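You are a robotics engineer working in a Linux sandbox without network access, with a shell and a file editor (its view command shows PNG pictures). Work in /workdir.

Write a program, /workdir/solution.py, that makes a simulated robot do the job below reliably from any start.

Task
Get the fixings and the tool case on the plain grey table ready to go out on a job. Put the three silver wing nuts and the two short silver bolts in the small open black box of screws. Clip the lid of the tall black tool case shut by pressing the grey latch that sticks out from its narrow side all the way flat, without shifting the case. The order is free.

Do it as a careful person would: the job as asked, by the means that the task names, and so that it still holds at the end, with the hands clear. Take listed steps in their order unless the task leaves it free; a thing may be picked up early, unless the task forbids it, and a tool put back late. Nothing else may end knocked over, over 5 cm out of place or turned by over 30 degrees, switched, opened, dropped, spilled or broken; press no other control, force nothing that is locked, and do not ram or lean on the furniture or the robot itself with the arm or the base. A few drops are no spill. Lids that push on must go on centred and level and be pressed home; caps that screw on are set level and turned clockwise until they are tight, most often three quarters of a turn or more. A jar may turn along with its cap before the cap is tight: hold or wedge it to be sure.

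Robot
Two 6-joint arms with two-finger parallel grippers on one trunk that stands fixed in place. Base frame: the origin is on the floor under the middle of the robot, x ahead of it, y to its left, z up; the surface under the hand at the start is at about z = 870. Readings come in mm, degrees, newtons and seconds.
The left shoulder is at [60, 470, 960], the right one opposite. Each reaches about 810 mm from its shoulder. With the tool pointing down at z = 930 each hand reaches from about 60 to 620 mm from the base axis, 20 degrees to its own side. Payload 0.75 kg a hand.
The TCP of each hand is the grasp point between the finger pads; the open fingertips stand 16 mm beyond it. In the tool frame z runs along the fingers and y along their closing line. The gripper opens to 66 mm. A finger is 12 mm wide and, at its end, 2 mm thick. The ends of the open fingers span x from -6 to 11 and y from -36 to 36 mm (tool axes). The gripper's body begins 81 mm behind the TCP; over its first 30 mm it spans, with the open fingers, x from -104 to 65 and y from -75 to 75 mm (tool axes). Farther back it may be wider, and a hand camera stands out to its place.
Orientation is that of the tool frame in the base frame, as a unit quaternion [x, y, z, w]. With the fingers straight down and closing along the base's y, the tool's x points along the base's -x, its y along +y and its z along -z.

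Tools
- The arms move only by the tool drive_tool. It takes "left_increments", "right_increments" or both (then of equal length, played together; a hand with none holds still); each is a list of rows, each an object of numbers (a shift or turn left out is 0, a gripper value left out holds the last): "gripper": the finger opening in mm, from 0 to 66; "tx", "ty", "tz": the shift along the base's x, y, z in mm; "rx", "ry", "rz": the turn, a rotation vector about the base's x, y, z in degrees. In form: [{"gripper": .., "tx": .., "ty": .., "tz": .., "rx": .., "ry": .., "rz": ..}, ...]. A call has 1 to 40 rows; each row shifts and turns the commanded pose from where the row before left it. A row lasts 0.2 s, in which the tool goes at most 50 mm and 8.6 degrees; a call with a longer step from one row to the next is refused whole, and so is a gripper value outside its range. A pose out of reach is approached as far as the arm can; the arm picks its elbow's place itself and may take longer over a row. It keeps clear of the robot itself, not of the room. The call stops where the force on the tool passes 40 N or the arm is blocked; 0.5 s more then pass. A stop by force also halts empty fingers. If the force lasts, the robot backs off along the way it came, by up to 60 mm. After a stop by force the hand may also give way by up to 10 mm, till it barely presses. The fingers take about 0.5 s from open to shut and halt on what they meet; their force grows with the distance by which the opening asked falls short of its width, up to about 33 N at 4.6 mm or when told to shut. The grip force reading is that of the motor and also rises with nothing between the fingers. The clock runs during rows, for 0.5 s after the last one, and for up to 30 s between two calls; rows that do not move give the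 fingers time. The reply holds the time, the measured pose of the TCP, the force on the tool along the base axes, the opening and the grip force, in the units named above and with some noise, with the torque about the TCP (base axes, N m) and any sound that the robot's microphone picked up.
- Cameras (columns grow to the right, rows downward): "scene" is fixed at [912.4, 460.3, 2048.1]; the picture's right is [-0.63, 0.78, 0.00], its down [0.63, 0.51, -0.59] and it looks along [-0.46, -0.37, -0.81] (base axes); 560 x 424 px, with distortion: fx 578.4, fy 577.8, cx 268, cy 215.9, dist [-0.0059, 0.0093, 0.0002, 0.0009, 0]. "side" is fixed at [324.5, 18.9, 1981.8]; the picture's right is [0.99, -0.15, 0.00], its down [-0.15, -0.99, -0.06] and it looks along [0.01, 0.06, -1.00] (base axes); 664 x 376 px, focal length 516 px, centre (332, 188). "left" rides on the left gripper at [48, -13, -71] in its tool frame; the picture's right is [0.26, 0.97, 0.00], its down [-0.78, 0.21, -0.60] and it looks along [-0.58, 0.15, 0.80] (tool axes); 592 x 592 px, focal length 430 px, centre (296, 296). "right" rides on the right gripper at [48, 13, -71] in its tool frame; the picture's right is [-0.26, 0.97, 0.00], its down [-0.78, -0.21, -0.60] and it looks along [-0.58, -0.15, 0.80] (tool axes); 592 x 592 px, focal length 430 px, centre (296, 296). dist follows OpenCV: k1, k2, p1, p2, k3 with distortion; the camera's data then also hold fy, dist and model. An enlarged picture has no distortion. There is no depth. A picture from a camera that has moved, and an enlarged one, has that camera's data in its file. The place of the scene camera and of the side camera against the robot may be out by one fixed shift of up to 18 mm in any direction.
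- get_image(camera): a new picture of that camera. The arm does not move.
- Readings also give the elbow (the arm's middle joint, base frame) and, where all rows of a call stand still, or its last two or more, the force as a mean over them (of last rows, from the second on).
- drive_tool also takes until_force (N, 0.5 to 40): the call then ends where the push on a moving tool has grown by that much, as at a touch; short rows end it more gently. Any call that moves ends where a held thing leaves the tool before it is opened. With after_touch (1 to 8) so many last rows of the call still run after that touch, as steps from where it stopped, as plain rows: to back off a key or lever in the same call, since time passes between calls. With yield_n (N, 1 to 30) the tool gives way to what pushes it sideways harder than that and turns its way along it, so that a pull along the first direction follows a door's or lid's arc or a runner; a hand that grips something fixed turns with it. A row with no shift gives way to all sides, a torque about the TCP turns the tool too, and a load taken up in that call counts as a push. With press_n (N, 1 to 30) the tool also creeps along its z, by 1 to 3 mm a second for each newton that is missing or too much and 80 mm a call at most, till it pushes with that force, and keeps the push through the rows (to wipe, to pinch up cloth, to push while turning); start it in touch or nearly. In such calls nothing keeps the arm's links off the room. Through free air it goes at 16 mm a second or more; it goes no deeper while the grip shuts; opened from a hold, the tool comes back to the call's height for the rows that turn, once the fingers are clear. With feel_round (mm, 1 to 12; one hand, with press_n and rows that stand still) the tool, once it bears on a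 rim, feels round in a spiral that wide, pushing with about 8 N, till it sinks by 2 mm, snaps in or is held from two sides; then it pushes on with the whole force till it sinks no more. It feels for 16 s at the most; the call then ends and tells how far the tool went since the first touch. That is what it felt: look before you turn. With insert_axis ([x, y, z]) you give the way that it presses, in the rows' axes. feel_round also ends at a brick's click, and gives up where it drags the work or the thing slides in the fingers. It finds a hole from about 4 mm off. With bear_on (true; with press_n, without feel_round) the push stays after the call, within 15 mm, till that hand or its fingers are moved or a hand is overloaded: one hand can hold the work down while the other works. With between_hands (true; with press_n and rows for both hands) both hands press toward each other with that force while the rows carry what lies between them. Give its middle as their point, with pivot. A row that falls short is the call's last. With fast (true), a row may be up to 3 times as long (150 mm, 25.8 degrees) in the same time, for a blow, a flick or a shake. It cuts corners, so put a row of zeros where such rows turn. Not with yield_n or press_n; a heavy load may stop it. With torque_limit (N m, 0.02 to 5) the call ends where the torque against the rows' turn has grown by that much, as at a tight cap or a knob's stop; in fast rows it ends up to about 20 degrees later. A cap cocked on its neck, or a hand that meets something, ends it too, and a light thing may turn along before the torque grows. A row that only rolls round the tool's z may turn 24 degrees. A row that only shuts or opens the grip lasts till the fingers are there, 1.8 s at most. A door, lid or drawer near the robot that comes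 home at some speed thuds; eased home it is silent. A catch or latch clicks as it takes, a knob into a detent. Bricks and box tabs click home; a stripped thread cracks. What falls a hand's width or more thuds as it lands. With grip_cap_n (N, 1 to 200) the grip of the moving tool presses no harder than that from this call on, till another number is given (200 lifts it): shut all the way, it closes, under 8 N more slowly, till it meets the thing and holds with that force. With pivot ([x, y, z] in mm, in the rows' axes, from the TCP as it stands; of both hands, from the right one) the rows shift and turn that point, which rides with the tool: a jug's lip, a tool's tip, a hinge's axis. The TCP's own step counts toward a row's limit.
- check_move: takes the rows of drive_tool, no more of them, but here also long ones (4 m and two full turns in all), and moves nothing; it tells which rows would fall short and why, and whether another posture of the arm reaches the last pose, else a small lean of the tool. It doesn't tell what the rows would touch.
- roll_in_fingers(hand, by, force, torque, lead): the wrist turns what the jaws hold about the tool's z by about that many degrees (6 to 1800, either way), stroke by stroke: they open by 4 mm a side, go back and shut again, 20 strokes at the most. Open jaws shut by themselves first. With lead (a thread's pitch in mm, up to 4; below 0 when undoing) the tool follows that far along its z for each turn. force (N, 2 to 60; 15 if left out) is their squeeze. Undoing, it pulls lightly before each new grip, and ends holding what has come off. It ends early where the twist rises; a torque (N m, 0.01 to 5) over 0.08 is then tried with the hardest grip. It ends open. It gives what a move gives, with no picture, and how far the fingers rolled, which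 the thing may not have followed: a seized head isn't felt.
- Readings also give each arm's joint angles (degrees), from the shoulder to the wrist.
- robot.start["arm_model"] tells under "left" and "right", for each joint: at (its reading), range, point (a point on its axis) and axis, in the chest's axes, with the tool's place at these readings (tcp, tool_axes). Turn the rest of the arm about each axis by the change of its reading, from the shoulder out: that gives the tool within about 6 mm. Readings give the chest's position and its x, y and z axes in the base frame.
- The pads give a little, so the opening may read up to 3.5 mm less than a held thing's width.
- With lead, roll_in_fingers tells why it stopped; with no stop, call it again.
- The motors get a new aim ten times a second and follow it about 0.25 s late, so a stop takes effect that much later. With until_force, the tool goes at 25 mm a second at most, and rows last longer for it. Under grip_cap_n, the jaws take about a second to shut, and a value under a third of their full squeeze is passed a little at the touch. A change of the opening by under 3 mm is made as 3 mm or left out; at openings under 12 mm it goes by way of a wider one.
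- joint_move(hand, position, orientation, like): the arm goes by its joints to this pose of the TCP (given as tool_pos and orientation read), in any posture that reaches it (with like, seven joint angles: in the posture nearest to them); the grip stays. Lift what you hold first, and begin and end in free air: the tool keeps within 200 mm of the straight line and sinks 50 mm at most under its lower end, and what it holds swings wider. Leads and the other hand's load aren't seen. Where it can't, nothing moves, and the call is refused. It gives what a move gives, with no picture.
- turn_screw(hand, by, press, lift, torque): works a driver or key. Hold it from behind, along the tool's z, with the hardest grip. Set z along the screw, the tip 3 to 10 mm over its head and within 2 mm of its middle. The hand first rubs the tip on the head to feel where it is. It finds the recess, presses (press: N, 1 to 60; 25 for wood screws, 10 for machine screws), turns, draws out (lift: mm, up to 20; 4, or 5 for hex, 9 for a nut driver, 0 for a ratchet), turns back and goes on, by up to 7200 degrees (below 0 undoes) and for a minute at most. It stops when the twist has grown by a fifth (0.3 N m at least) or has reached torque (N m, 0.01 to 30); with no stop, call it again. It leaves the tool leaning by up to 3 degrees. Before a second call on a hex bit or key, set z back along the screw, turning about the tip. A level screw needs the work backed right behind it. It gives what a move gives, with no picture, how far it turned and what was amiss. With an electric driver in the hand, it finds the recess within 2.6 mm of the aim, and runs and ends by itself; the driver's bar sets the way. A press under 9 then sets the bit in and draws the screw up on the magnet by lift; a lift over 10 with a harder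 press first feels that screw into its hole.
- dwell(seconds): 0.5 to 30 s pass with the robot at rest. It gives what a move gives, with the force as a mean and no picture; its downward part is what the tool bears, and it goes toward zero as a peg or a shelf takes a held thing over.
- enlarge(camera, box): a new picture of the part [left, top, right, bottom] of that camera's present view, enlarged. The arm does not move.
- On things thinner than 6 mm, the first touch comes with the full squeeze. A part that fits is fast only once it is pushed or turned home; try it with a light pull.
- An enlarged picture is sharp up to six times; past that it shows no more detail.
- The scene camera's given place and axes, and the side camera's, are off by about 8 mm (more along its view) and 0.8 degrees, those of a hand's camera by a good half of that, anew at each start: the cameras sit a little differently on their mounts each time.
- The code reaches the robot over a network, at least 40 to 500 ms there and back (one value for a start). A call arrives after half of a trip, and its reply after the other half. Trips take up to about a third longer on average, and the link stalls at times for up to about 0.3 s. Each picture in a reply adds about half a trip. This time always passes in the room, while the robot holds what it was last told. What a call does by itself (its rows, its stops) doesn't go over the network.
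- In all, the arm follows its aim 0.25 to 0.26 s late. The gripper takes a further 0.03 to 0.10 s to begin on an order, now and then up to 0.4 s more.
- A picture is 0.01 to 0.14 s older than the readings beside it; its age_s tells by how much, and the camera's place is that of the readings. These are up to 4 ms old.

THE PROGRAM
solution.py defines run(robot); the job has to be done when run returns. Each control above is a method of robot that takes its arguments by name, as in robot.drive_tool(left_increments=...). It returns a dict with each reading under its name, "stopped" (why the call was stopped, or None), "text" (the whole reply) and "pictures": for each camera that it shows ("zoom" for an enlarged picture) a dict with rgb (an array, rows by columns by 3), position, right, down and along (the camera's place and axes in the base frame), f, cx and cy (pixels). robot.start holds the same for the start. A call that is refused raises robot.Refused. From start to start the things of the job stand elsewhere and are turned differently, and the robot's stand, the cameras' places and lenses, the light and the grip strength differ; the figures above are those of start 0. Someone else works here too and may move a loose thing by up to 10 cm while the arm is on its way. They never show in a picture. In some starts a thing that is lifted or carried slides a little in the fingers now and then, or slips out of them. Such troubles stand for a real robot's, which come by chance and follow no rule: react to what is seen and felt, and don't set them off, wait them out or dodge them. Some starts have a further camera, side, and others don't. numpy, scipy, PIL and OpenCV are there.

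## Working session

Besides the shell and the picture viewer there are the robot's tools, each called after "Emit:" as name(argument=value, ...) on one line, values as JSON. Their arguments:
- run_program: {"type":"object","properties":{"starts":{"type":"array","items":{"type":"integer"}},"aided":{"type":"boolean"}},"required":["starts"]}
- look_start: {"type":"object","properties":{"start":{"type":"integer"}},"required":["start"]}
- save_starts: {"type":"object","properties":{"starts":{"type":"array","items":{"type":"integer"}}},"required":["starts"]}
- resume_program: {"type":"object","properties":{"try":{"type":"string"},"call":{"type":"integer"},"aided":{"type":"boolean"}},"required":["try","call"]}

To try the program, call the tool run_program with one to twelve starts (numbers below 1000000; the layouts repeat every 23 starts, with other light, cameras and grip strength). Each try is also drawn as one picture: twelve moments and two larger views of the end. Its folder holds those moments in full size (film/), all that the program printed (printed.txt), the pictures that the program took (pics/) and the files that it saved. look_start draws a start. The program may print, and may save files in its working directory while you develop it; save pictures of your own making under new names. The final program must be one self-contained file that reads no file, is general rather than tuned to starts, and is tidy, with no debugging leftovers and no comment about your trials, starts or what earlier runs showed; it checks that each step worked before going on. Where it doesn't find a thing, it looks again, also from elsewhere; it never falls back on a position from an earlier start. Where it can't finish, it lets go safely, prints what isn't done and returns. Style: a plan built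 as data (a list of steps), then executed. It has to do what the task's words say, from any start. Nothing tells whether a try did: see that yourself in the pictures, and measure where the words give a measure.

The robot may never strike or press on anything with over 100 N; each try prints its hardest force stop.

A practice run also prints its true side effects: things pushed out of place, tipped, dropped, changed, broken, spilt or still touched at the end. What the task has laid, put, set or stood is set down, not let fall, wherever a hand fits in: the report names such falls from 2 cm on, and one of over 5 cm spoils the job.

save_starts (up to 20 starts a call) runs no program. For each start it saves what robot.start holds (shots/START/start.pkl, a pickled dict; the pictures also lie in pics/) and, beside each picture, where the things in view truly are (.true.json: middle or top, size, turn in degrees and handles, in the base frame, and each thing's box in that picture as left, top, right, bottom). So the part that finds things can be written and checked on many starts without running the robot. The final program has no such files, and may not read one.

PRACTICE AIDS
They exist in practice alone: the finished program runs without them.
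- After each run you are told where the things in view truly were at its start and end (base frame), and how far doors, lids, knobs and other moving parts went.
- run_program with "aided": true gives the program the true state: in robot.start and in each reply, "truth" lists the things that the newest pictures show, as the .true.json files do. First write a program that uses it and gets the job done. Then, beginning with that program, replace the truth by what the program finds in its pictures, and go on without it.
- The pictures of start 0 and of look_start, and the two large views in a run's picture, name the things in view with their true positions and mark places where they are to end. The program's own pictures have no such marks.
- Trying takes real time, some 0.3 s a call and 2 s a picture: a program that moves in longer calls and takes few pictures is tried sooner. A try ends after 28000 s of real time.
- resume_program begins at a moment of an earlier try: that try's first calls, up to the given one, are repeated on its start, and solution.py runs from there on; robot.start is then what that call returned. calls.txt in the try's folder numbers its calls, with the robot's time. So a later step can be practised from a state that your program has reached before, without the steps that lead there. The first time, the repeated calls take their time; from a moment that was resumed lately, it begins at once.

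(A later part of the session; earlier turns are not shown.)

View /workdir/view/a.png

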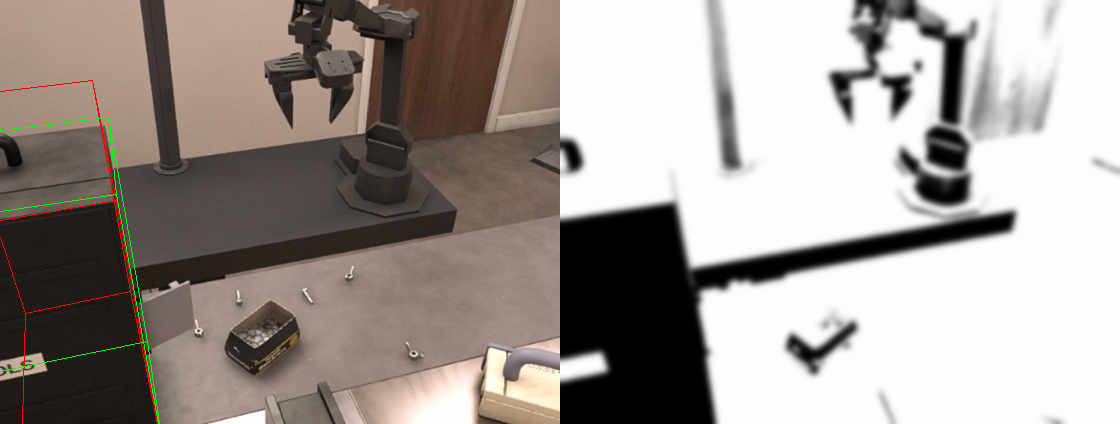

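Emit:
save_starts(starts=[400,401,402,403,404,405,406,407,408,409,410,411,412,413,414,415,416,417,418,303])

```text
shots/400: start.pkl, pics/000_scene.true.json, pics/000_right.true.json, pics/000_left.true.json, pics/000_side.true.json
shots/401: start.pkl, pics/000_scene.true.json, pics/000_right.true.json, pics/000_left.true.json, pics/000_side.true.json
shots/402: start.pkl, pics/000_scene.true.json, pics/000_right.true.json, pics/000_left.true.json, pics/000_side.true.json
shots/403: start.pkl, pics/000_scene.true.json, pics/000_right.true.json, pics/000_left.true.json, pics/000_side.true.json
shots/404: start.pkl, pics/000_scene.true.json, pics/000_right.true.json, pics/000_left.true.json, pics/000_side.true.json
shots/405: start.pkl, pics/000_scene.true.json, pics/000_right.true.json, pics/000_left.true.json, pics/000_side.true.json
shots/406: start.pkl, pics/000_scene.true.json, pics/000_right.true.json, pics/000_left.true.json, pics/000_side.true.json
shots/407: start.pkl, pics/000_scene.true.json, pics/000_right.true.json, pics/000_left.true.json, pics/000_side.true.json
shots/408: start.pkl, pics/000_scene.true.json, pics/000_right.true.json, pics/000_left.true.json, pics/000_side.true.json
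shots/409: start.pkl, pics/000_scene.true.json, pics/000_right.true.json, pics/000_left.true.json, pics/000_side.true.json
shots/410: start.pkl, pics/000_scene.true.json, pics/000_right.true.json, pics/000_left.true.json, pics/000_side.true.json
shots/411: start.pkl, pics/000_scene.true.json, pics/000_right.true.json, pics/000_left.true.json, pics/000_side.true.json
shots/412: start.pkl, pics/000_scene.true.json, pics/000_right.true.json, pics/000_left.true.json, pics/000_side.true.json
shots/413: start.pkl, pics/000_scene.true.json, pics/000_right.true.json, pics/000_left.true.json, pics/000_side.true.json
shots/414: start.pkl, pics/000_scene.true.json, pics/000_right.true.json, pics/000_left.true.json, pics/000_side.true.json
shots/415: start.pkl, pics/000_scene.true.json, pics/000_right.true.json, pics/000_left.true.json, pics/000_side.true.json
shots/416: start.pkl, pics/000_scene.true.json, pics/000_right.true.json, pics/000_left.true.json, pics/000_side.true.json
shots/417: start.pkl, pics/000_scene.true.json, pics/000_right.true.json, pics/000_left.true.json, pics/000_side.true.json
shots/418: start.pkl, pics/000_scene.true.json, pics/000_right.true.json, pics/000_left.true.json, pics/000_side.true.json
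shots/303: start.pkl, pics/000_scene.true.json, pics/000_right.true.json, pics/000_left.true.json, pics/000_side.true.json
```

Emit:
save_starts(starts=[420,421,422,423,424,425,426,427,428,429,430,431,432,433,434,435,436,437,438,439])

```text
shots/420: start.pkl, pics/000_scene.true.json, pics/000_right.true.json, pics/000_left.true.json, pics/000_side.true.json
shots/421: start.pkl, pics/000_scene.true.json, pics/000_right.true.json, pics/000_left.true.json, pics/000_side.true.json
shots/422: start.pkl, pics/000_scene.true.json, pics/000_right.true.json, pics/000_left.true.json, pics/000_side.true.json
shots/423: start.pkl, pics/000_scene.true.json, pics/000_right.true.json, pics/000_left.true.json, pics/000_side.true.json
shots/424: start.pkl, pics/000_scene.true.json, pics/000_right.true.json, pics/000_left.true.json, pics/000_side.true.json
shots/425: start.pkl, pics/000_scene.true.json, pics/000_right.true.json, pics/000_left.true.json, pics/000_side.true.json
shots/426: start.pkl, pics/000_scene.true.json, pics/000_right.true.json, pics/000_left.true.json, pics/000_side.true.json
shots/427: start.pkl, pics/000_scene.true.json, pics/000_right.true.json, pics/000_left.true.json, pics/000_side.true.json
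shots/428: start.pkl, pics/000_scene.true.json, pics/000_right.true.json, pics/000_left.true.json, pics/000_side.true.json
shots/429: start.pkl, pics/000_scene.true.json, pics/000_right.true.json, pics/000_left.true.json, pics/000_side.true.json
shots/430: start.pkl, pics/000_scene.true.json, pics/000_right.true.json, pics/000_left.true.json, pics/000_side.true.json
shots/431: start.pkl, pics/000_scene.true.json, pics/000_right.true.json, pics/000_left.true.json, pics/000_side.true.json
shots/432: start.pkl, pics/000_scene.true.json, pics/000_right.true.json, pics/000_left.true.json, pics/000_side.true.json
shots/433: start.pkl, pics/000_scene.true.json, pics/000_right.true.json, pics/000_left.true.json, pics/000_side.true.json
shots/434: start.pkl, pics/000_scene.true.json, pics/000_right.true.json, pics/000_left.true.json, pics/000_side.true.json
shots/435: start.pkl, pics/000_scene.true.json, pics/000_right.true.json, pics/000_left.true.json, pics/000_side.true.json
shots/436: start.pkl, pics/000_scene.true.json, pics/000_right.true.json, pics/000_left.true.json, pics/000_side.true.json
shots/437: start.pkl, pics/000_scene.true.json, pics/000_right.true.json, pics/000_left.true.json, pics/000_side.true.json
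shots/438: start.pkl, pics/000_scene.true.json, pics/000_right.true.json, pics/000_left.true.json, pics/000_side.true.json
shots/439: start.pkl, pics/000_scene.true.json, pics/000_right.true.json, pics/000_left.true.json, pics/000_side.true.json
```

Emit:
save_starts(starts=[440,441,442,443,444,445,446,447,448,449,450,451,452,453,454,455,456,457,458,459])

```text
shots/440: start.pkl, pics/000_scene.true.json, pics/000_right.true.json, pics/000_left.true.json, pics/000_side.true.json
shots/441: start.pkl, pics/000_scene.true.json, pics/000_right.true.json, pics/000_left.true.json, pics/000_side.true.json
shots/442: start.pkl, pics/000_scene.true.json, pics/000_right.true.json, pics/000_left.true.json, pics/000_side.true.json
shots/443: start.pkl, pics/000_scene.true.json, pics/000_right.true.json, pics/000_left.true.json, pics/000_side.true.json
shots/444: start.pkl, pics/000_scene.true.json, pics/000_right.true.json, pics/000_left.true.json, pics/000_side.true.json
shots/445: start.pkl, pics/000_scene.true.json, pics/000_right.true.json, pics/000_left.true.json, pics/000_side.true.json
shots/446: start.pkl, pics/000_scene.true.json, pics/000_right.true.json, pics/000_left.true.json, pics/000_side.true.json
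shots/447: start.pkl, pics/000_scene.true.json, pics/000_right.true.json, pics/000_left.true.json, pics/000_side.true.json
shots/448: start.pkl, pics/000_scene.true.json, pics/000_right.true.json, pics/000_left.true.json, pics/000_side.true.json
shots/449: start.pkl, pics/000_scene.true.json, pics/000_right.true.json, pics/000_left.true.json, pics/000_side.true.json
shots/450: start.pkl, pics/000_scene.true.json, pics/000_right.true.json, pics/000_left.true.json, pics/000_side.true.json
shots/451: start.pkl, pics/000_scene.true.json, pics/000_right.true.json, pics/000_left.true.json, pics/000_side.true.json
shots/452: start.pkl, pics/000_scene.true.json, pics/000_right.true.json, pics/000_left.true.json, pics/000_side.true.json
shots/453: start.pkl, pics/000_scene.true.json, pics/000_right.true.json, pics/000_left.true.json, pics/000_side.true.json
shots/454: start.pkl, pics/000_scene.true.json, pics/000_right.true.json, pics/000_left.true.json, pics/000_side.true.json
shots/455: start.pkl, pics/000_scene.true.json, pics/000_right.true.json, pics/000_left.true.json, pics/000_side.true.json
shots/456: start.pkl, pics/000_scene.true.json, pics/000_right.true.json, pics/000_left.true.json, pics/000_side.true.json
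shots/457: start.pkl, pics/000_scene.true.json, pics/000_right.true.json, pics/000_left.true.json, pics/000_side.true.json
shots/458: start.pkl, pics/000_scene.true.json, pics/000_right.true.json, pics/000_left.true.json, pics/000_side.true.json
shots/459: start.pkl, pics/000_scene.true.json, pics/000_right.true.json, pics/000_left.true.json, pics/000_side.true.json
```

Emit:
save_starts(starts=[460,461,462,463,464,465,466,467,468,469,470,471,472,473,474,475,476,477,478,479])

```text
shots/460: start.pkl, pics/000_scene.true.json, pics/000_right.true.json, pics/000_left.true.json, pics/000_side.true.json
shots/461: start.pkl, pics/000_scene.true.json, pics/000_right.true.json, pics/000_left.true.json, pics/000_side.true.json
shots/462: start.pkl, pics/000_scene.true.json, pics/000_right.true.json, pics/000_left.true.json, pics/000_side.true.json
shots/463: start.pkl, pics/000_scene.true.json, pics/000_right.true.json, pics/000_left.true.json, pics/000_side.true.json
shots/464: start.pkl, pics/000_scene.true.json, pics/000_right.true.json, pics/000_left.true.json, pics/000_side.true.json
shots/465: start.pkl, pics/000_scene.true.json, pics/000_right.true.json, pics/000_left.true.json, pics/000_side.true.json
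shots/466: start.pkl, pics/000_scene.true.json, pics/000_right.true.json, pics/000_left.true.json, pics/000_side.true.json
shots/467: start.pkl, pics/000_scene.true.json, pics/000_right.true.json, pics/000_left.true.json, pics/000_side.true.json
shots/468: start.pkl, pics/000_scene.true.json, pics/000_right.true.json, pics/000_left.true.json, pics/000_side.true.json
shots/469: start.pkl, pics/000_scene.true.json, pics/000_right.true.json, pics/000_left.true.json, pics/000_side.true.json
shots/470: start.pkl, pics/000_scene.true.json, pics/000_right.true.json, pics/000_left.true.json, pics/000_side.true.json
shots/471: start.pkl, pics/000_scene.true.json, pics/000_right.true.json, pics/000_left.true.json, pics/000_side.true.json
shots/472: start.pkl, pics/000_scene.true.json, pics/000_right.true.json, pics/000_left.true.json, pics/000_side.true.json
shots/473: start.pkl, pics/000_scene.true.json, pics/000_right.true.json, pics/000_left.true.json, pics/000_side.true.json
shots/474: start.pkl, pics/000_scene.true.json, pics/000_right.true.json, pics/000_left.true.json, pics/000_side.true.json
shots/475: start.pkl, pics/000_scene.true.json, pics/000_right.true.json, pics/000_left.true.json, pics/000_side.true.json
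shots/476: start.pkl, pics/000_scene.true.json, pics/000_right.true.json, pics/000_left.true.json, pics/000_side.true.json
shots/477: start.pkl, pics/000_scene.true.json, pics/000_right.true.json, pics/000_left.true.json, pics/000_side.true.json
shots/478: start.pkl, pics/000_scene.true.json, pics/000_right.true.json, pics/000_left.true.json, pics/000_side.true.json
shots/479: start.pkl, pics/000_scene.true.json, pics/000_right.true.json, pics/000_left.true.json, pics/000_side.true.json
```

```bash
cd /workdir/dev; ls ../shots | wc -l
```

```text
152
```

```bash
cd /workdir/dev; ls; wc -l src/*.py; cat src/50_case.py
```

```text
a.txt
b.txt
boxdata.py
brief.sh
build.py
caldata.py
calib0.py
calib1.py
calib2.py
common.py
dead.py
dead2.py
dead3.py
dead4.py
devtail.py
draw.py
e1.py
e2.py
ed.py
exp_drop.py
exp_full.py
exp_jam.py
exp_lat.py
exp_latch.py
exp_pinch.py
exp_res.py
exp_rest.py
exp_survey.py
fake.py
fallen.py
fric.py
fric2.py
lag.pkl
lag2.py
lag3.py
lag4.py
lag5.py
lagdata.py
latch.pkl
latchdata.py
lib0.py
logs.py
mdata.py
meas.py
opt_looks.py
resume.txt
sol.py
sol_013_dev.py
sol_024_dev.py
src
src_012
src_013
src_021
t_box.py
t_box2.py
t_box3.py
t_cal.py
t_cal2.py
t_case.py
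t_case2.py
t_case3.py
t_case4.py
t_fit.py
t_fit2.py
t_hub.py
t_latch.py
t_latch2.py
t_map.py
t_map2.py
t_one.py
t_parts.py
t_plan.py
t_press.py
t_side.py
t_slide.py
t_tab.py
t_tips.py
t_unused.py
t_veer.py
t_views.py
tips.py
trace.py
  167 src/10_head.py
   66 src/20_view.py
  244 src/30_hand.py
   85 src/40_calib.py
   96 src/50_case.py
  202 src/60_things.py
  150 src/70_plan.py
  334 src/80_job.py
 1344 total


# ---------------------------------------------------------------- finding the case

def blackness(view, blur):
    """1 where the picture is as black as the case's sides, -1 where it is lighter, 0 on the fingers."""
    dark, light = np.percentile(view.grey[view.free > 0], [2, 85])
    margin = (dark + 0.2 * (light - dark) - cv2.GaussianBlur(view.grey, (0, 0), 0.8)) / (0.08 * (light - dark))
    return cv2.GaussianBlur(np.clip(margin, -1, 1).astype(np.float32) * view.free, (0, 0), blur)


def cover(view, image, points, areas):
    """The sum of the image over the pixels that tiles facing the camera would cover."""
    sight = view.position - points
    facing = np.maximum((sight * areas).sum(-1), 0)
    depth = np.maximum(-sight @ view.axes[2], 20.0)
    return (view.sample(image, points) * facing * view.focal[0] ** 2 / depth ** 3).sum(-1)


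def case_fit(case, views, images, spacing):
    """How black the pictures are where the case's sides would show, the grey latch left out."""
    body = case.block(CASE_SIZE)
    sides, (plate, areas) = body.sides(spacing), case.plate().sides(spacing / 2.5)
    outward, score = level(case.yaw), 0.0
    for view, image in zip(views, images):
        sight = plate - view.position
        onward = (CASE_SIZE[0] / 2 - (plate - case.foot) @ outward) / np.minimum(sight @ outward, -1.0)
        hides = np.clip(1 - body.distance(plate + onward[:, None] * sight) / 2, 0, 1)
        score += cover(view, image, *sides) - cover(view, image, plate, areas * hides[:, None])
    return score


def refine_case(case, views, stages=((6.0, 10.0, 12.0), (2.0, 5.0, 3.0))):
    """The best fit near this one, and its score.  A stage holds the blur, the tiles' size and the first step."""
    def moved(step):
        yaw = case.yaw + step[2] / 150
        foot = case.at([LATCH_PIVOT[0] + step[0], step[1], 0]) - LATCH_PIVOT[0] * level(yaw)
        return Case(foot, yaw, np.clip(case.opening + step[3] / 50, -5 * DEG, LATCH_WIDEST))

    for blur, spacing, reach in stages:
        images = [blackness(view, blur) for view in views]
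        case = max((Case(case.foot, case.yaw, angle) for angle in np.arange(2, 80, 12) * DEG),
                   key=lambda tried: case_fit(tried, views, images, spacing))
        best = optimize.minimize(lambda step: -case_fit(moved(step), views, images, spacing),
                                 np.zeros(4), method="Nelder-Mead",
                                 options=dict(initial_simplex=reach * np.eye(5, 4, -1), xatol=reach / 20, fatol=10))
        case = moved(best.x)
    return case, -best.fun


def spot_case(views, table):
    """Search the pictures for the case, anywhere within the arms' reach, with its latch toward the robot's middle."""
    def facing_in(foot, yaw):
        return Case(foot, wrap(yaw + np.pi * (level(yaw) @ foot > 0)))

    images = [blackness(view, 3.0) for view in views]
    feet = grid(np.arange(250, 800, 25), np.arange(-600, 601, 25), [table])
    seeds = []
    for yaw in np.arange(0, 180, 10) * DEG:
        points, areas = Case(np.zeros(3), yaw).block(CASE_SIZE).sides(35.0)
        scores = sum(cover(view, image, feet[:, None] + points, areas) for view, image in zip(views, images))
        seeds.append((scores.max(), facing_in(feet[scores.argmax()], yaw)))
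    seeds = [max(seeds[first:first + 6], key=lambda seed: seed[0])[1] for first in (0, 6, 12)]
    case, score = max((refine_case(seed, views, [(3.0, 10.0, 12.0)]) for seed in seeds), key=lambda fit: fit[1])
    if score < 0.01 * images[0].size:
        raise Trouble("the tool case was not seen")
    return facing_in(case.foot, case.yaw)


def measure_latch(case, views):
    """The case, shifted and with its latch turned so that the latch's outline fits the pictures; or None."""
    along = np.linspace(-0.8, 0.8, 12)
    outward = np.vstack([grid(0 * along, [0], [-1, 1]), grid([-1, 1], [0], 0 * along)])
    front = np.vstack([grid(along, [-1], [-1, 1]), grid([-1, 1], [-1], along)]) * LATCH_PLATE[1] / 2

    def moved(step):
        return Case(case.at(step[:3]), case.yaw, step[3] / 50)

    def misfit(step, images, gap):
        plate, total = moved(step).plate(), 0.0
        axes = turn(2, plate.yaw)
        for view, image in zip(views, images):
            side_shows = (((view.position - plate.centre) @ axes - front) * outward).sum(1, keepdims=True) > 0
            edge = np.where(side_shows, front * [1, -1, 1], front)
            points = plate.centre + np.array([edge - gap * outward, edge + gap * outward]) @ axes.T
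            total += view.sample(image, points).mean(1) @ [1, -1]
        return total

    seeds = [np.array([0, 0, 0, 50 * angle]) for angle in np.arange(0, 80, 15) * DEG]
    for blur, gap in ((6.0, 4.0), (1.5, 1.0)):
        images = [blackness(view, blur) for view in views]
        fits = [optimize.minimize(misfit, seed, (images, gap), "Nelder-Mead",
                                  options=dict(initial_simplex=seed + gap * np.eye(5, 4, -1))) for seed in seeds]
        best = min(fits, key=lambda fit: fit.fun)
        seeds = [best.x]
    return moved(best.x * [1, 1, 0, 1]) if best.fun < -0.6 * len(views) and length(best.x[:3]) < 25 else None
```

```bash
cd /workdir/dev; cat t_case.py; cat build.py; cat ed.py; cat t_veer.py
```

```text
from common import *
from sol import *
import time,sys
from fake import true_case
for n in [s for s in starts() if s>=int(sys.argv[1])][int(sys.argv[2])::2]:
    s=load(n); T=true_case(n); p=s['pictures']['scene']
    c=spot_case([View(p)],870.); e=c.at(LATCH_PIVOT)-T.at(LATCH_PIVOT)
    print(n,e.round()[:2],round(c.yaw/DEG-90,1),'side' in s['pictures'],np.round(p['position']),'<<<' if length(e)>35 or abs(c.yaw/DEG-90)>5 else '')
import glob,sys
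src=''.join(open(f).read() for f in sorted(glob.glob('/workdir/dev/src/*.py')))
open('/workdir/dev/sol.py','w').write(src)
for extra in sys.argv[1:]:
    if extra!='final': src+='\n\n'+open('/workdir/dev/'+extra+'.py').read()
if len(sys.argv)>1: open('/workdir/solution.py','w').write(src)
def rd(f): return open('/workdir/dev/src/'+f).read()
def wr(f,s): open('/workdir/dev/src/'+f,'w').write(s)
def rep(f,a,b):
    s=rd(f); assert s.count(a)==1,(f,a,s.count(a)); wr(f,s.replace(a,b))
def cut(f,a,b,new):
    s=rd(f); i=s.index(a); j=s.index(b,i) if b else len(s); wr(f,s[:i]+new+s[j:])
from fake import *
import sys
for n in map(int,sys.argv[1:]):
    f=Fake(n); j=Job(f); j.hand,j.helper=j.hands; j.case=true_case(n); j.box=true_box(n); out=[]
    j.park_helper(0)
    for margin,attempts in((70,(0,2)),(25,(2,3,4,0))):
        j.margin=margin
        for a in attempts:
            try:
                j.look_over_table(a)
                if margin==70: j.look_from(LATCH_LOOKS); j.park(j.hand); [h.draw_back() for h in j.hands]
                out.append('ok')
            except Trouble as e: out.append(str(e))
    j.park(j.hand)
    print(n,out,[(h.joints/DEG).round() for h in j.hands],flush=True)
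```

```bash
cd /workdir/dev; cat src/10_head.py src/20_view.py src/30_hand.py
```

```text
"""Clip the tool case shut and put the wing nuts and the bolts in the box of screws.

Lengths are in mm and angles in radians, in the robot's base frame.  The working hand
first calibrates its own camera and joints from a round of pictures; every later place
is measured with that camera just before it is needed.
"""
import itertools
from dataclasses import dataclass, replace

import cv2
import numpy as np
from scipy import ndimage, optimize
from scipy.spatial.distance import cdist
from scipy.spatial.transform import Rotation

DEG = np.pi / 180
UP = np.array([0.0, 0.0, 1.0])
NOTHING = np.empty((0, 3))

# The things of the job.
TABLE_HEIGHT = 870.0
TABLE_EDGES, EDGE_GLARE = (-205.0, 95.0), 27.0
PART_COUNT = 5
PART_SIZE = np.array([40.0, 14.0, 19.0])
NUT_HOLE, NUT_HUB, NUT_HUB_HEIGHT = 3.2, 6.0, 8.0
NUT_WING, NUT_WING_HEIGHT = 17.0, 16.5
BOLT_HEIGHT = 3.0
BOX_FOOT = np.array([110.0, 70.0])
BOX_RIM = np.array([96.0, 57.0])
BOX_HEIGHT, BOX_FLOOR = 52.0, 4.0
CASE_SIZE = np.array([320.0, 180.0, 400.0])
CASE_HANDLE = (np.array([0.0, 20.0, 420.0]), np.array([150.0, 30.0, 44.0]))
LATCH_PIVOT = np.array([166.0, -62.0, 200.0])
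LATCH_PLATE = (np.array([31.5, 6.0]), np.array([71.0, 4.0, 80.0]))
LATCH_WIDEST = 80 * DEG

# The robot.
FINGERTIP = np.array([3.0, 0.0, 16.0])
FINGERTIP_CORNER = 9.0
WIDE_OPEN = 66.0
JOINT_BAND = np.array([0.18, 0.42, 0.48, 0.28, 0.27, 0.26]) * DEG
BAND_PER_REACH = np.array([0, 0.0015, 0, 0, 0, 0]) * DEG
SAG_PER_REACH = np.array([0, 0.0029, 0, 0, 0, 0]) * DEG
FRICTION_FORCE, STIFFNESS = 8.0, 2.5
JOINT_DOUBT = np.array([0.1, 0.7, 1.0, 1.5, 2.0, 3.0]) * DEG
MOUNT_DOUBT = np.array([0.4 * DEG] * 3 + [3.0] * 3)
LONGEST_REACH = 586.0

# How the job is done.
LATCH_PRESS_RADIUS, LATCH_TOUCH = 60.0, 9.0
LATCH_AJAR, LATCH_FLAT = 25 * DEG, 3.5 * DEG
EMPTY_OPENING, HOLDING_FORCE = 0.6, 2.5
FULL_GRIP, GENTLE_GRIP = 200.0, 8.0
CARRY_HEIGHT = 85.0
FAINT_SCORE, SURE_SCORE = 0.25, 0.42


class Trouble(Exception):
    """A step did not work."""


# ---------------------------------------------------------------- geometry

def turn(axis, angle):
    """Rotation matrices about the x (0), y (1) or z (2) axis."""
    angle = np.asarray(angle, float)
    i, j = (axis + 1) % 3, (axis + 2) % 3
    matrix = np.zeros(angle.shape + (3, 3))
    matrix[..., axis, axis] = 1
    matrix[..., i, i] = matrix[..., j, j] = np.cos(angle)
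    matrix[..., j, i] = np.sin(angle)
    matrix[..., i, j] = -np.sin(angle)
    return matrix


def attitude(heading, tilt, lean=0.0):
    """Tool axes with the fingers tilted from straight down toward a heading, and leant aside."""
    return turn(2, heading) @ turn(1, np.pi - np.asarray(tilt)) @ turn(0, lean)


def level(angle):
    """The level unit vector at this angle from the x axis."""
    return turn(2, angle)[..., 0]


def bearing(vector):
    return np.arctan2(vector[..., 1], vector[..., 0])


def wrap(angle, period=2 * np.pi):
    return (angle + period / 2) % period - period / 2


def length(vector):
    return np.linalg.norm(vector, axis=-1)


def grid(*axes):
    """Every combination of the given values, one combination a row."""
    return np.stack(np.meshgrid(*axes, indexing="ij"), -1).reshape(-1, len(axes)).astype(float)


@dataclass
class Block:
    """An upright cuboid."""
    centre: np.ndarray
    size: np.ndarray
    yaw: float = 0.0

    def distance(self, points):
        excess = np.abs((points - self.centre) @ turn(2, self.yaw)) - np.asarray(self.size) / 2
        return length(np.maximum(excess, 0)) + np.minimum(excess.max(-1), 0)

    def grown(self, margin):
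        return Block(self.centre, self.size + 2 * margin, self.yaw)

    def sides(self, spacing):
        """Points that tile the four upright faces, and each tile's outward area."""
        points, areas = [], []
        for axis, sign in itertools.product((0, 1), (-1, 1)):
            counts = np.ceil(np.asarray(self.size) / spacing).astype(int)
            counts[axis] = 1
            tiles = grid(*[(np.arange(n) + 0.5) / n - 0.5 for n in counts])
            tiles[:, axis] = sign / 2
            area = np.zeros_like(tiles)
            area[:, axis] = sign * np.prod(self.size) / self.size[axis] / len(tiles)
            points.append(tiles * self.size)
            areas.append(area)
        axes = turn(2, self.yaw)
        return self.centre + np.vstack(points) @ axes.T, np.vstack(areas) @ axes.T


@dataclass
class Thing:
    """Something that stands on the table: the middle of its foot and its turn."""
    foot: np.ndarray
    yaw: float

    def at(self, offset):
        return self.foot + np.asarray(offset, float) @ turn(2, self.yaw).T

    def block(self, size):
        return Block(self.at([0, 0, size[2] / 2]), np.asarray(size, float), self.yaw)


@dataclass
class Part(Thing):
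    """A wing nut or a bolt, with its long way along its yaw."""
    score: float = 0.0
    upright_nut: bool = False


@dataclass
class Case(Thing):
    """The tool case.  Its yaw points out of the narrow side that bears the latch."""
    opening: float = LATCH_WIDEST

    def on_latch(self, opening, along, outward):
        """A point in the frame of the latch, when that stands open by this angle."""
        way = self.yaw + np.pi / 2 - opening
        return self.at(LATCH_PIVOT) + along * level(way) + outward * level(way - np.pi / 2)

    def plate(self):
        return Block(self.on_latch(self.opening, *LATCH_PLATE[0]), LATCH_PLATE[1], self.yaw + np.pi / 2 - self.opening)

    def blocks(self):
        return [self.block(CASE_SIZE), Block(self.at(CASE_HANDLE[0]), CASE_HANDLE[1], self.yaw), self.plate()]


# ---------------------------------------------------------------- pictures

class View:
    """A picture and the place of its camera."""

    def __init__(self, picture):
        self.rgb = picture["rgb"]
        self.grey = cv2.cvtColor(self.rgb, cv2.COLOR_RGB2GRAY).astype(np.float32)
        self.position = np.array(picture["position"], float)
        self.axes = np.array([picture["right"], picture["down"], picture["along"]], float)
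        self.focal = np.array([picture["f"], picture.get("fy", picture["f"])])
        self.centre = np.array([picture["cx"], picture["cy"]])
        self.free = np.ones(self.grey.shape, np.float32)

    def project(self, points):
        seen = (points - self.position) @ self.axes.T
        pixels = seen[..., :2] / np.maximum(seen[..., 2:], 1e-3) * self.focal + self.centre
        return np.clip(pixels, -1e4, 1e4)

    def sample(self, image, points):
        """The image's values where these points show; 0 outside the picture."""
        pixels = self.project(points).astype(np.float32)
        rows = pixels if pixels.ndim == 3 else pixels.reshape(1, -1, 2)
        values = cv2.remap(image, rows, None, cv2.INTER_LINEAR, borderValue=0)
        return values.reshape(pixels.shape[:-1] + image.shape[2:])

    def rays(self, points):
        """The rays to these points, in the camera's axes, at a depth of 1."""
        return np.c_[(self.project(points) - self.centre) / self.focal, np.ones(len(points))]


class Chart:
    """A level square, on which pictures are laid out as if seen from straight above."""

    def __init__(self, centre, half, pitch):
        self.pitch, self.size = pitch, 2 * int(half / pitch) + 1
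        self.corner = centre - np.array([1, 1, 0]) * (self.size // 2) * pitch

    def at(self, pixels):
        pixels = np.asarray(pixels, float)
        return self.corner + np.concatenate([pixels * self.pitch, np.zeros_like(pixels[..., :1])], -1)

    def pixels(self, points):
        return (points - self.corner)[..., :2] / self.pitch

    def draw(self, view, image, rise=0.0):
        """The view's image on the chart, when that is raised by so much."""
        to_camera = view.axes @ np.column_stack([[self.pitch, 0, 0], [0, self.pitch, 0],
                                                 self.corner + rise * UP - view.position])
        lens = np.array([[view.focal[0], 0, view.centre[0]], [0, view.focal[1], view.centre[1]], [0, 0, 1]])
        drawn = cv2.warpPerspective(image, lens @ to_camera, (self.size, self.size),
                                    flags=cv2.INTER_LINEAR | cv2.WARP_INVERSE_MAP)
        steps = np.arange(self.size)
        drawn[steps * to_camera[2, 0] + steps[:, None] * to_camera[2, 1] + to_camera[2, 2] < 10] = 0
        return drawn


class HandView(View):
    """A hand camera's picture, with what is needed to correct the camera's place."""

    def __init__(self, picture, joints, opening):
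        super().__init__(picture)
        self.joints, self.opening = joints, opening
        self.given = self.position, self.axes


# ---------------------------------------------------------------- the arms

def outline(xs, ys, zs, spacing=14.0):
    """Points on the surface of a cuboid."""
    points = grid(*[np.linspace(a, b, int(np.ceil((b - a) / spacing)) + 1) for a, b in (xs, ys, zs)])
    return points[((points == points.min(0)) | (points == points.max(0))).any(1)]


# The left gripper's rail, motor and cameras, in tool axes; the right one is its mirror image.
GRIPPER_BODY = np.vstack([
    outline((-22, 22), (-75, 75), (-98, -78), 20),
    outline((-62, 22), (-30, 30), (-135, -100), 25),
    outline((-108, -62), (-24, 24), (-135, -91), 24),
    outline((42, 65), (-25, 0), (-92, -68), 13),
])
FINGER_PROFILE = [(16, -3, 9, 2), (3, -8, 13, 7), (-10, -13, 17, 12), (-20, -17, 20, 15),
                  (-32, -21, 24, 17), (-50, -28, 29, 20), (-68, -20, 20, 20)]


def finger_points(opening):
    """Points on both fingers, in tool axes; the profile's rows hold z, both x limits and the thickness."""
    one = np.vstack([grid(np.linspace(low, high, 3), [opening / 2, opening / 2 + thick], [z])
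                     for z, low, high, thick in FINGER_PROFILE])
    return np.vstack([one, one * [1, -1, 1]])


class Hand:
    """One arm.  Its joints are heading, shoulder, elbow, forearm roll, wrist bend and spin."""

    def __init__(self, robot, side):
        self.robot, self.side = robot, side
        model = robot.start["arm_model"][side]
        points = np.array(model["point"] + [model["tcp"]])
        self.shoulder = points[1] + robot.start["chest position"]
        self.links = length(points[[3, 5, 7]] - points[[1, 3, 5]])
        self.body = GRIPPER_BODY * [1, np.sign(self.shoulder[1]), 1]
        self.offsets = np.zeros(6)
        self.mount_error = np.zeros(6)
        self.leads = np.zeros(6)
        self.take(robot.start)
        position, axes = self.forward(self.read_joints)
        camera = View(robot.start["pictures"][side])
        self.camera = View(robot.start["pictures"][side])
        self.mount = (camera.position - position) @ axes, camera.axes @ axes

    # Kinematics

    def skeleton(self, joints):
        """Elbow, wrist and the tool's axes."""
        heading, shoulder, elbow, roll, bend, spin = np.moveaxis(joints, -1, 0)
        upper = turn(2, heading) @ turn(1, shoulder)
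        fore = upper @ turn(1, elbow)
        at_elbow = self.shoulder + self.links[0] * upper[..., 2]
        at_wrist = at_elbow + self.links[1] * fore[..., 2]
        return at_elbow, at_wrist, fore @ turn(2, roll) @ turn(1, bend) @ turn(2, spin)

    def forward(self, joints):
        _, wrist, axes = self.skeleton(joints)
        return wrist + self.links[2] * axes[..., 2], axes

    def inverse(self, position, axes):
        """The joints for a tool pose, with the elbow up; stretched where it is out of reach."""
        upper, fore, hand = self.links
        wrist = position - hand * axes[..., 2] - self.shoulder
        elbow = np.arccos(np.clip((length(wrist) ** 2 - upper ** 2 - fore ** 2) / (2 * upper * fore), -1, 1))
        shoulder = (np.arctan2(length(wrist[..., :2]), wrist[..., 2])
                    - np.arctan2(fore * np.sin(elbow), upper + fore * np.cos(elbow)))
        rest = np.swapaxes(turn(2, bearing(wrist)) @ turn(1, shoulder + elbow), -1, -2) @ axes
        return np.stack([bearing(wrist), shoulder, elbow, np.arctan2(rest[..., 1, 2], rest[..., 0, 2]),
                         np.arccos(np.clip(rest[..., 2, 2], -1, 1)),
                         np.arctan2(rest[..., 2, 1], -rest[..., 2, 0])], -1)

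    def reach(self, joints):
        return length(self.skeleton(joints)[1] - self.shoulder)

    def comfortable(self, joints):
        """Whether the joints keep away from their limits and from singular postures."""
        low = np.array([-120, -50, 0, -125, 18, -165]) * DEG
        high = np.array([120, 78, 145, 125, 121, 165]) * DEG
        return ((joints > low) & (joints < high)).all(-1) & (self.reach(joints) < LONGEST_REACH)

    def clearance(self, joints, blocks, opening, extra=NOTHING):
        """The least distance from the arm, and further points in tool axes, to the blocks."""
        elbow, wrist, axes = self.skeleton(joints)
        position = wrist + self.links[2] * axes[..., 2]
        hull = np.vstack([self.body, finger_points(opening), extra])
        steps = np.linspace(0, 1, 9)[:, None]
        points = np.concatenate([
            position[..., None, :] + hull @ np.swapaxes(axes, -1, -2),
            wrist[..., None, :] + steps * (elbow - wrist)[..., None, :],
            wrist[..., None, :] + steps[1:4] * (position - wrist)[..., None, :]], -2)
        radii = np.r_[np.zeros(len(hull)), np.full(12, 36.0)]
        return np.min([(block.distance(points) - radii).min(-1) for block in blocks], 0)

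    # Readings

    def take(self, reply):
        self.reply = reply
        axes = Rotation.from_quat(reply[self.side + "_orientation"]).as_matrix()
        self.read_joints = self.inverse(np.array(reply[self.side + "_tool_pos"]), axes)
        self.opening = reply[self.side + "_gripper_width"]
        self.holding = self.opening > EMPTY_OPENING and reply[self.side + "_gripper_force"] > HOLDING_FORCE
        self.pressure = max(reply[self.side + "_wrist_force"][2] - FRICTION_FORCE, 0.0)

    @property
    def joints(self):
        return self.read_joints + self.offsets

    @property
    def pose(self):
        return self.forward(self.joints)

    @property
    def tip(self):
        position, axes = self.pose
        return position + axes @ FINGERTIP

    def tip_joints(self, tip, axes):
        """The joints that bring the fingertips to this point."""
        return self.inverse(tip - axes @ FINGERTIP, axes)

    # Camera

    def camera_in_tool(self, error):
        """The camera's place and axes in the tool's frame."""
        return self.mount[0] + error[3:], self.mount[1] @ Rotation.from_rotvec(error[:3]).as_matrix().T

    def camera_pose(self, view, offsets, error):
        """Where the camera truly stood, given the joints' offsets and the mount's error."""
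        (read, true), (read_axes, true_axes) = self.forward(view.joints + np.array([np.zeros(6), offsets]))
        place = (view.given[0] - read) @ read_axes + error[3:]
        axes = view.given[1] @ read_axes @ Rotation.from_rotvec(error[:3]).as_matrix().T
        return true + true_axes @ place, axes @ true_axes.T

    def in_picture(self, points, error):
        """The pixels of points given in the tool's frame."""
        self.camera.position, self.camera.axes = self.camera_in_tool(error)
        return self.camera.project(points)

    def correct(self, view):
        """Give the view its calibrated place, and mask the fingers in it."""
        view.position, view.axes = self.camera_pose(view, self.offsets, self.mount_error)
        view.free = np.ones(view.grey.shape, np.float32)
        points = finger_points(view.opening)
        for finger in np.split(points[points[:, 2] > -60], 2):
            pixels = self.in_picture(finger, self.mount_error)
            cv2.fillConvexPoly(view.free, cv2.convexHull(np.round(pixels).astype(np.int32)), 0.0)
        view.free = cv2.erode(view.free, np.ones((9, 9), np.uint8))
        return view

    def look(self):
        picture = self.robot.get_image(camera=self.side)["pictures"][self.side]
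        return self.correct(HandView(picture, self.read_joints, self.opening))

    # Motion

    def drive(self, rows, **options):
        """Play rows; returns why they were stopped, or None."""
        for first in range(0, len(rows), 40):
            self.take(self.robot.drive_tool(**{self.side + "_increments": rows[first:first + 40]}, **options))
            if self.reply["stopped"]:
                break
        return self.reply["stopped"]

    def set_fingers(self, opening, **options):
        if all(self.drive([{"gripper": float(opening)}, {}], **options) for _ in range(3)):
            raise Trouble("the fingers are stuck")

    def shut(self, force):
        self.set_fingers(0, grip_cap_n=force)

    def rows_between(self, start, goal, step):
        """Rows that take the commanded joints from start to goal."""
        ends = self.forward(np.array([start, goal]))[0]
        count = max(length(ends[1] - ends[0]) / step, np.abs(goal - start).max() / (8 * DEG), 1)
        for count in itertools.count(int(np.ceil(count))):
            places, axes = self.forward(np.linspace(start, goal, count + 1))
            turns = Rotation.from_matrix(axes[1:] @ np.swapaxes(axes[:-1], -1, -2)).as_rotvec(degrees=True)
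            shifts = np.diff(places, axis=0)
            if length(shifts).max() < 45 and length(turns).max() < 8.3:
                return [dict(zip(("tx", "ty", "tz", "rx", "ry", "rz"), row))
                        for row in np.hstack([shifts, turns]).tolist()]

    def aim(self, joints, leads):
        """The joints to command so that the arm rests at the given ones, having come in these directions."""
        reach = length((self.skeleton(joints)[1] - self.shoulder)[:2])
        return joints - self.offsets + leads * (JOINT_BAND + BAND_PER_REACH * reach) - SAG_PER_REACH * reach

    def follow(self, path, step=32.0, opening=None):
        """Go through a list of joint vectors, leading each joint by its friction band, and come to rest."""
        joints, leads, rows = self.joints, self.leads, []
        for goal in path:
            moves = np.abs(goal - joints) > 0.05 * DEG
            goal, new_leads = np.where(moves, goal, joints), np.where(moves, np.sign(goal - joints), leads)
            if not rows:
                rows, leads = self.rows_between(self.aim(joints, leads), self.aim(joints, new_leads), 15.0), new_leads
            rows += self.rows_between(self.aim(joints, leads), self.aim(goal, new_leads), step)
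            joints, leads = goal, new_leads
        if opening is not None:
            rows[0]["gripper"] = float(opening)
        stopped = self.drive(rows + [{}, {}])
        if not stopped:
            self.leads = leads
        return stopped

    def relax(self):
        """Take the push off the joints and off what the fingers stand on, without moving."""
        rows = self.rows_between(self.aim(self.joints, self.leads), self.aim(self.joints, 0), 40.0)
        rows[0]["tz"] += min(self.pressure / STIFFNESS, 5.0)
        self.leads = np.zeros(6)
        self.drive(rows)

    def draw_back(self):
        """Draw the hand toward the robot, keeping its height and its turn."""
        position, axes = self.pose
        position[0] = max(position[0] - 110, self.shoulder[0] + 100)
        self.follow([self.inverse(position, axes)])

    def line(self, tip, axes, spacing=12.0):
        """Joint vectors that take the fingertips straight to a point, the tool turning to the axes."""
        start, start_axes = self.tip, self.pose[1]
        swing = Rotation.from_matrix(axes @ start_axes.T).as_rotvec()
        shares = np.linspace(0, 1, int(length(tip - start) / spacing) + 2)[1:, None]
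        return self.tip_joints(start + shares * (tip - start),
                               Rotation.from_rotvec(shares * swing).as_matrix() @ start_axes)

    def go(self, tip, axes, step=14.0):
        """Take the fingertips straight to a point in free air."""
        if self.follow(self.line(tip, axes), step):
            raise Trouble(self.reply["stopped"])

    def ease(self, tip, axes):
        """Take the fingertips to a point in short steps, or to a light touch; returns how far they stayed short."""
        short = length(tip - self.tip)
        way = (tip - self.tip) / short
        for rest in np.linspace(short, 0, int(short / 14) + 2)[1:]:
            if self.follow(self.line(tip - rest * way, axes), step=4.0) or self.pressure > 4:
                break
        else:
            if (tip - self.tip) @ way > 1.5:
                self.follow(self.line(tip, axes), step=4.0)
        return (tip - self.tip) @ way
```

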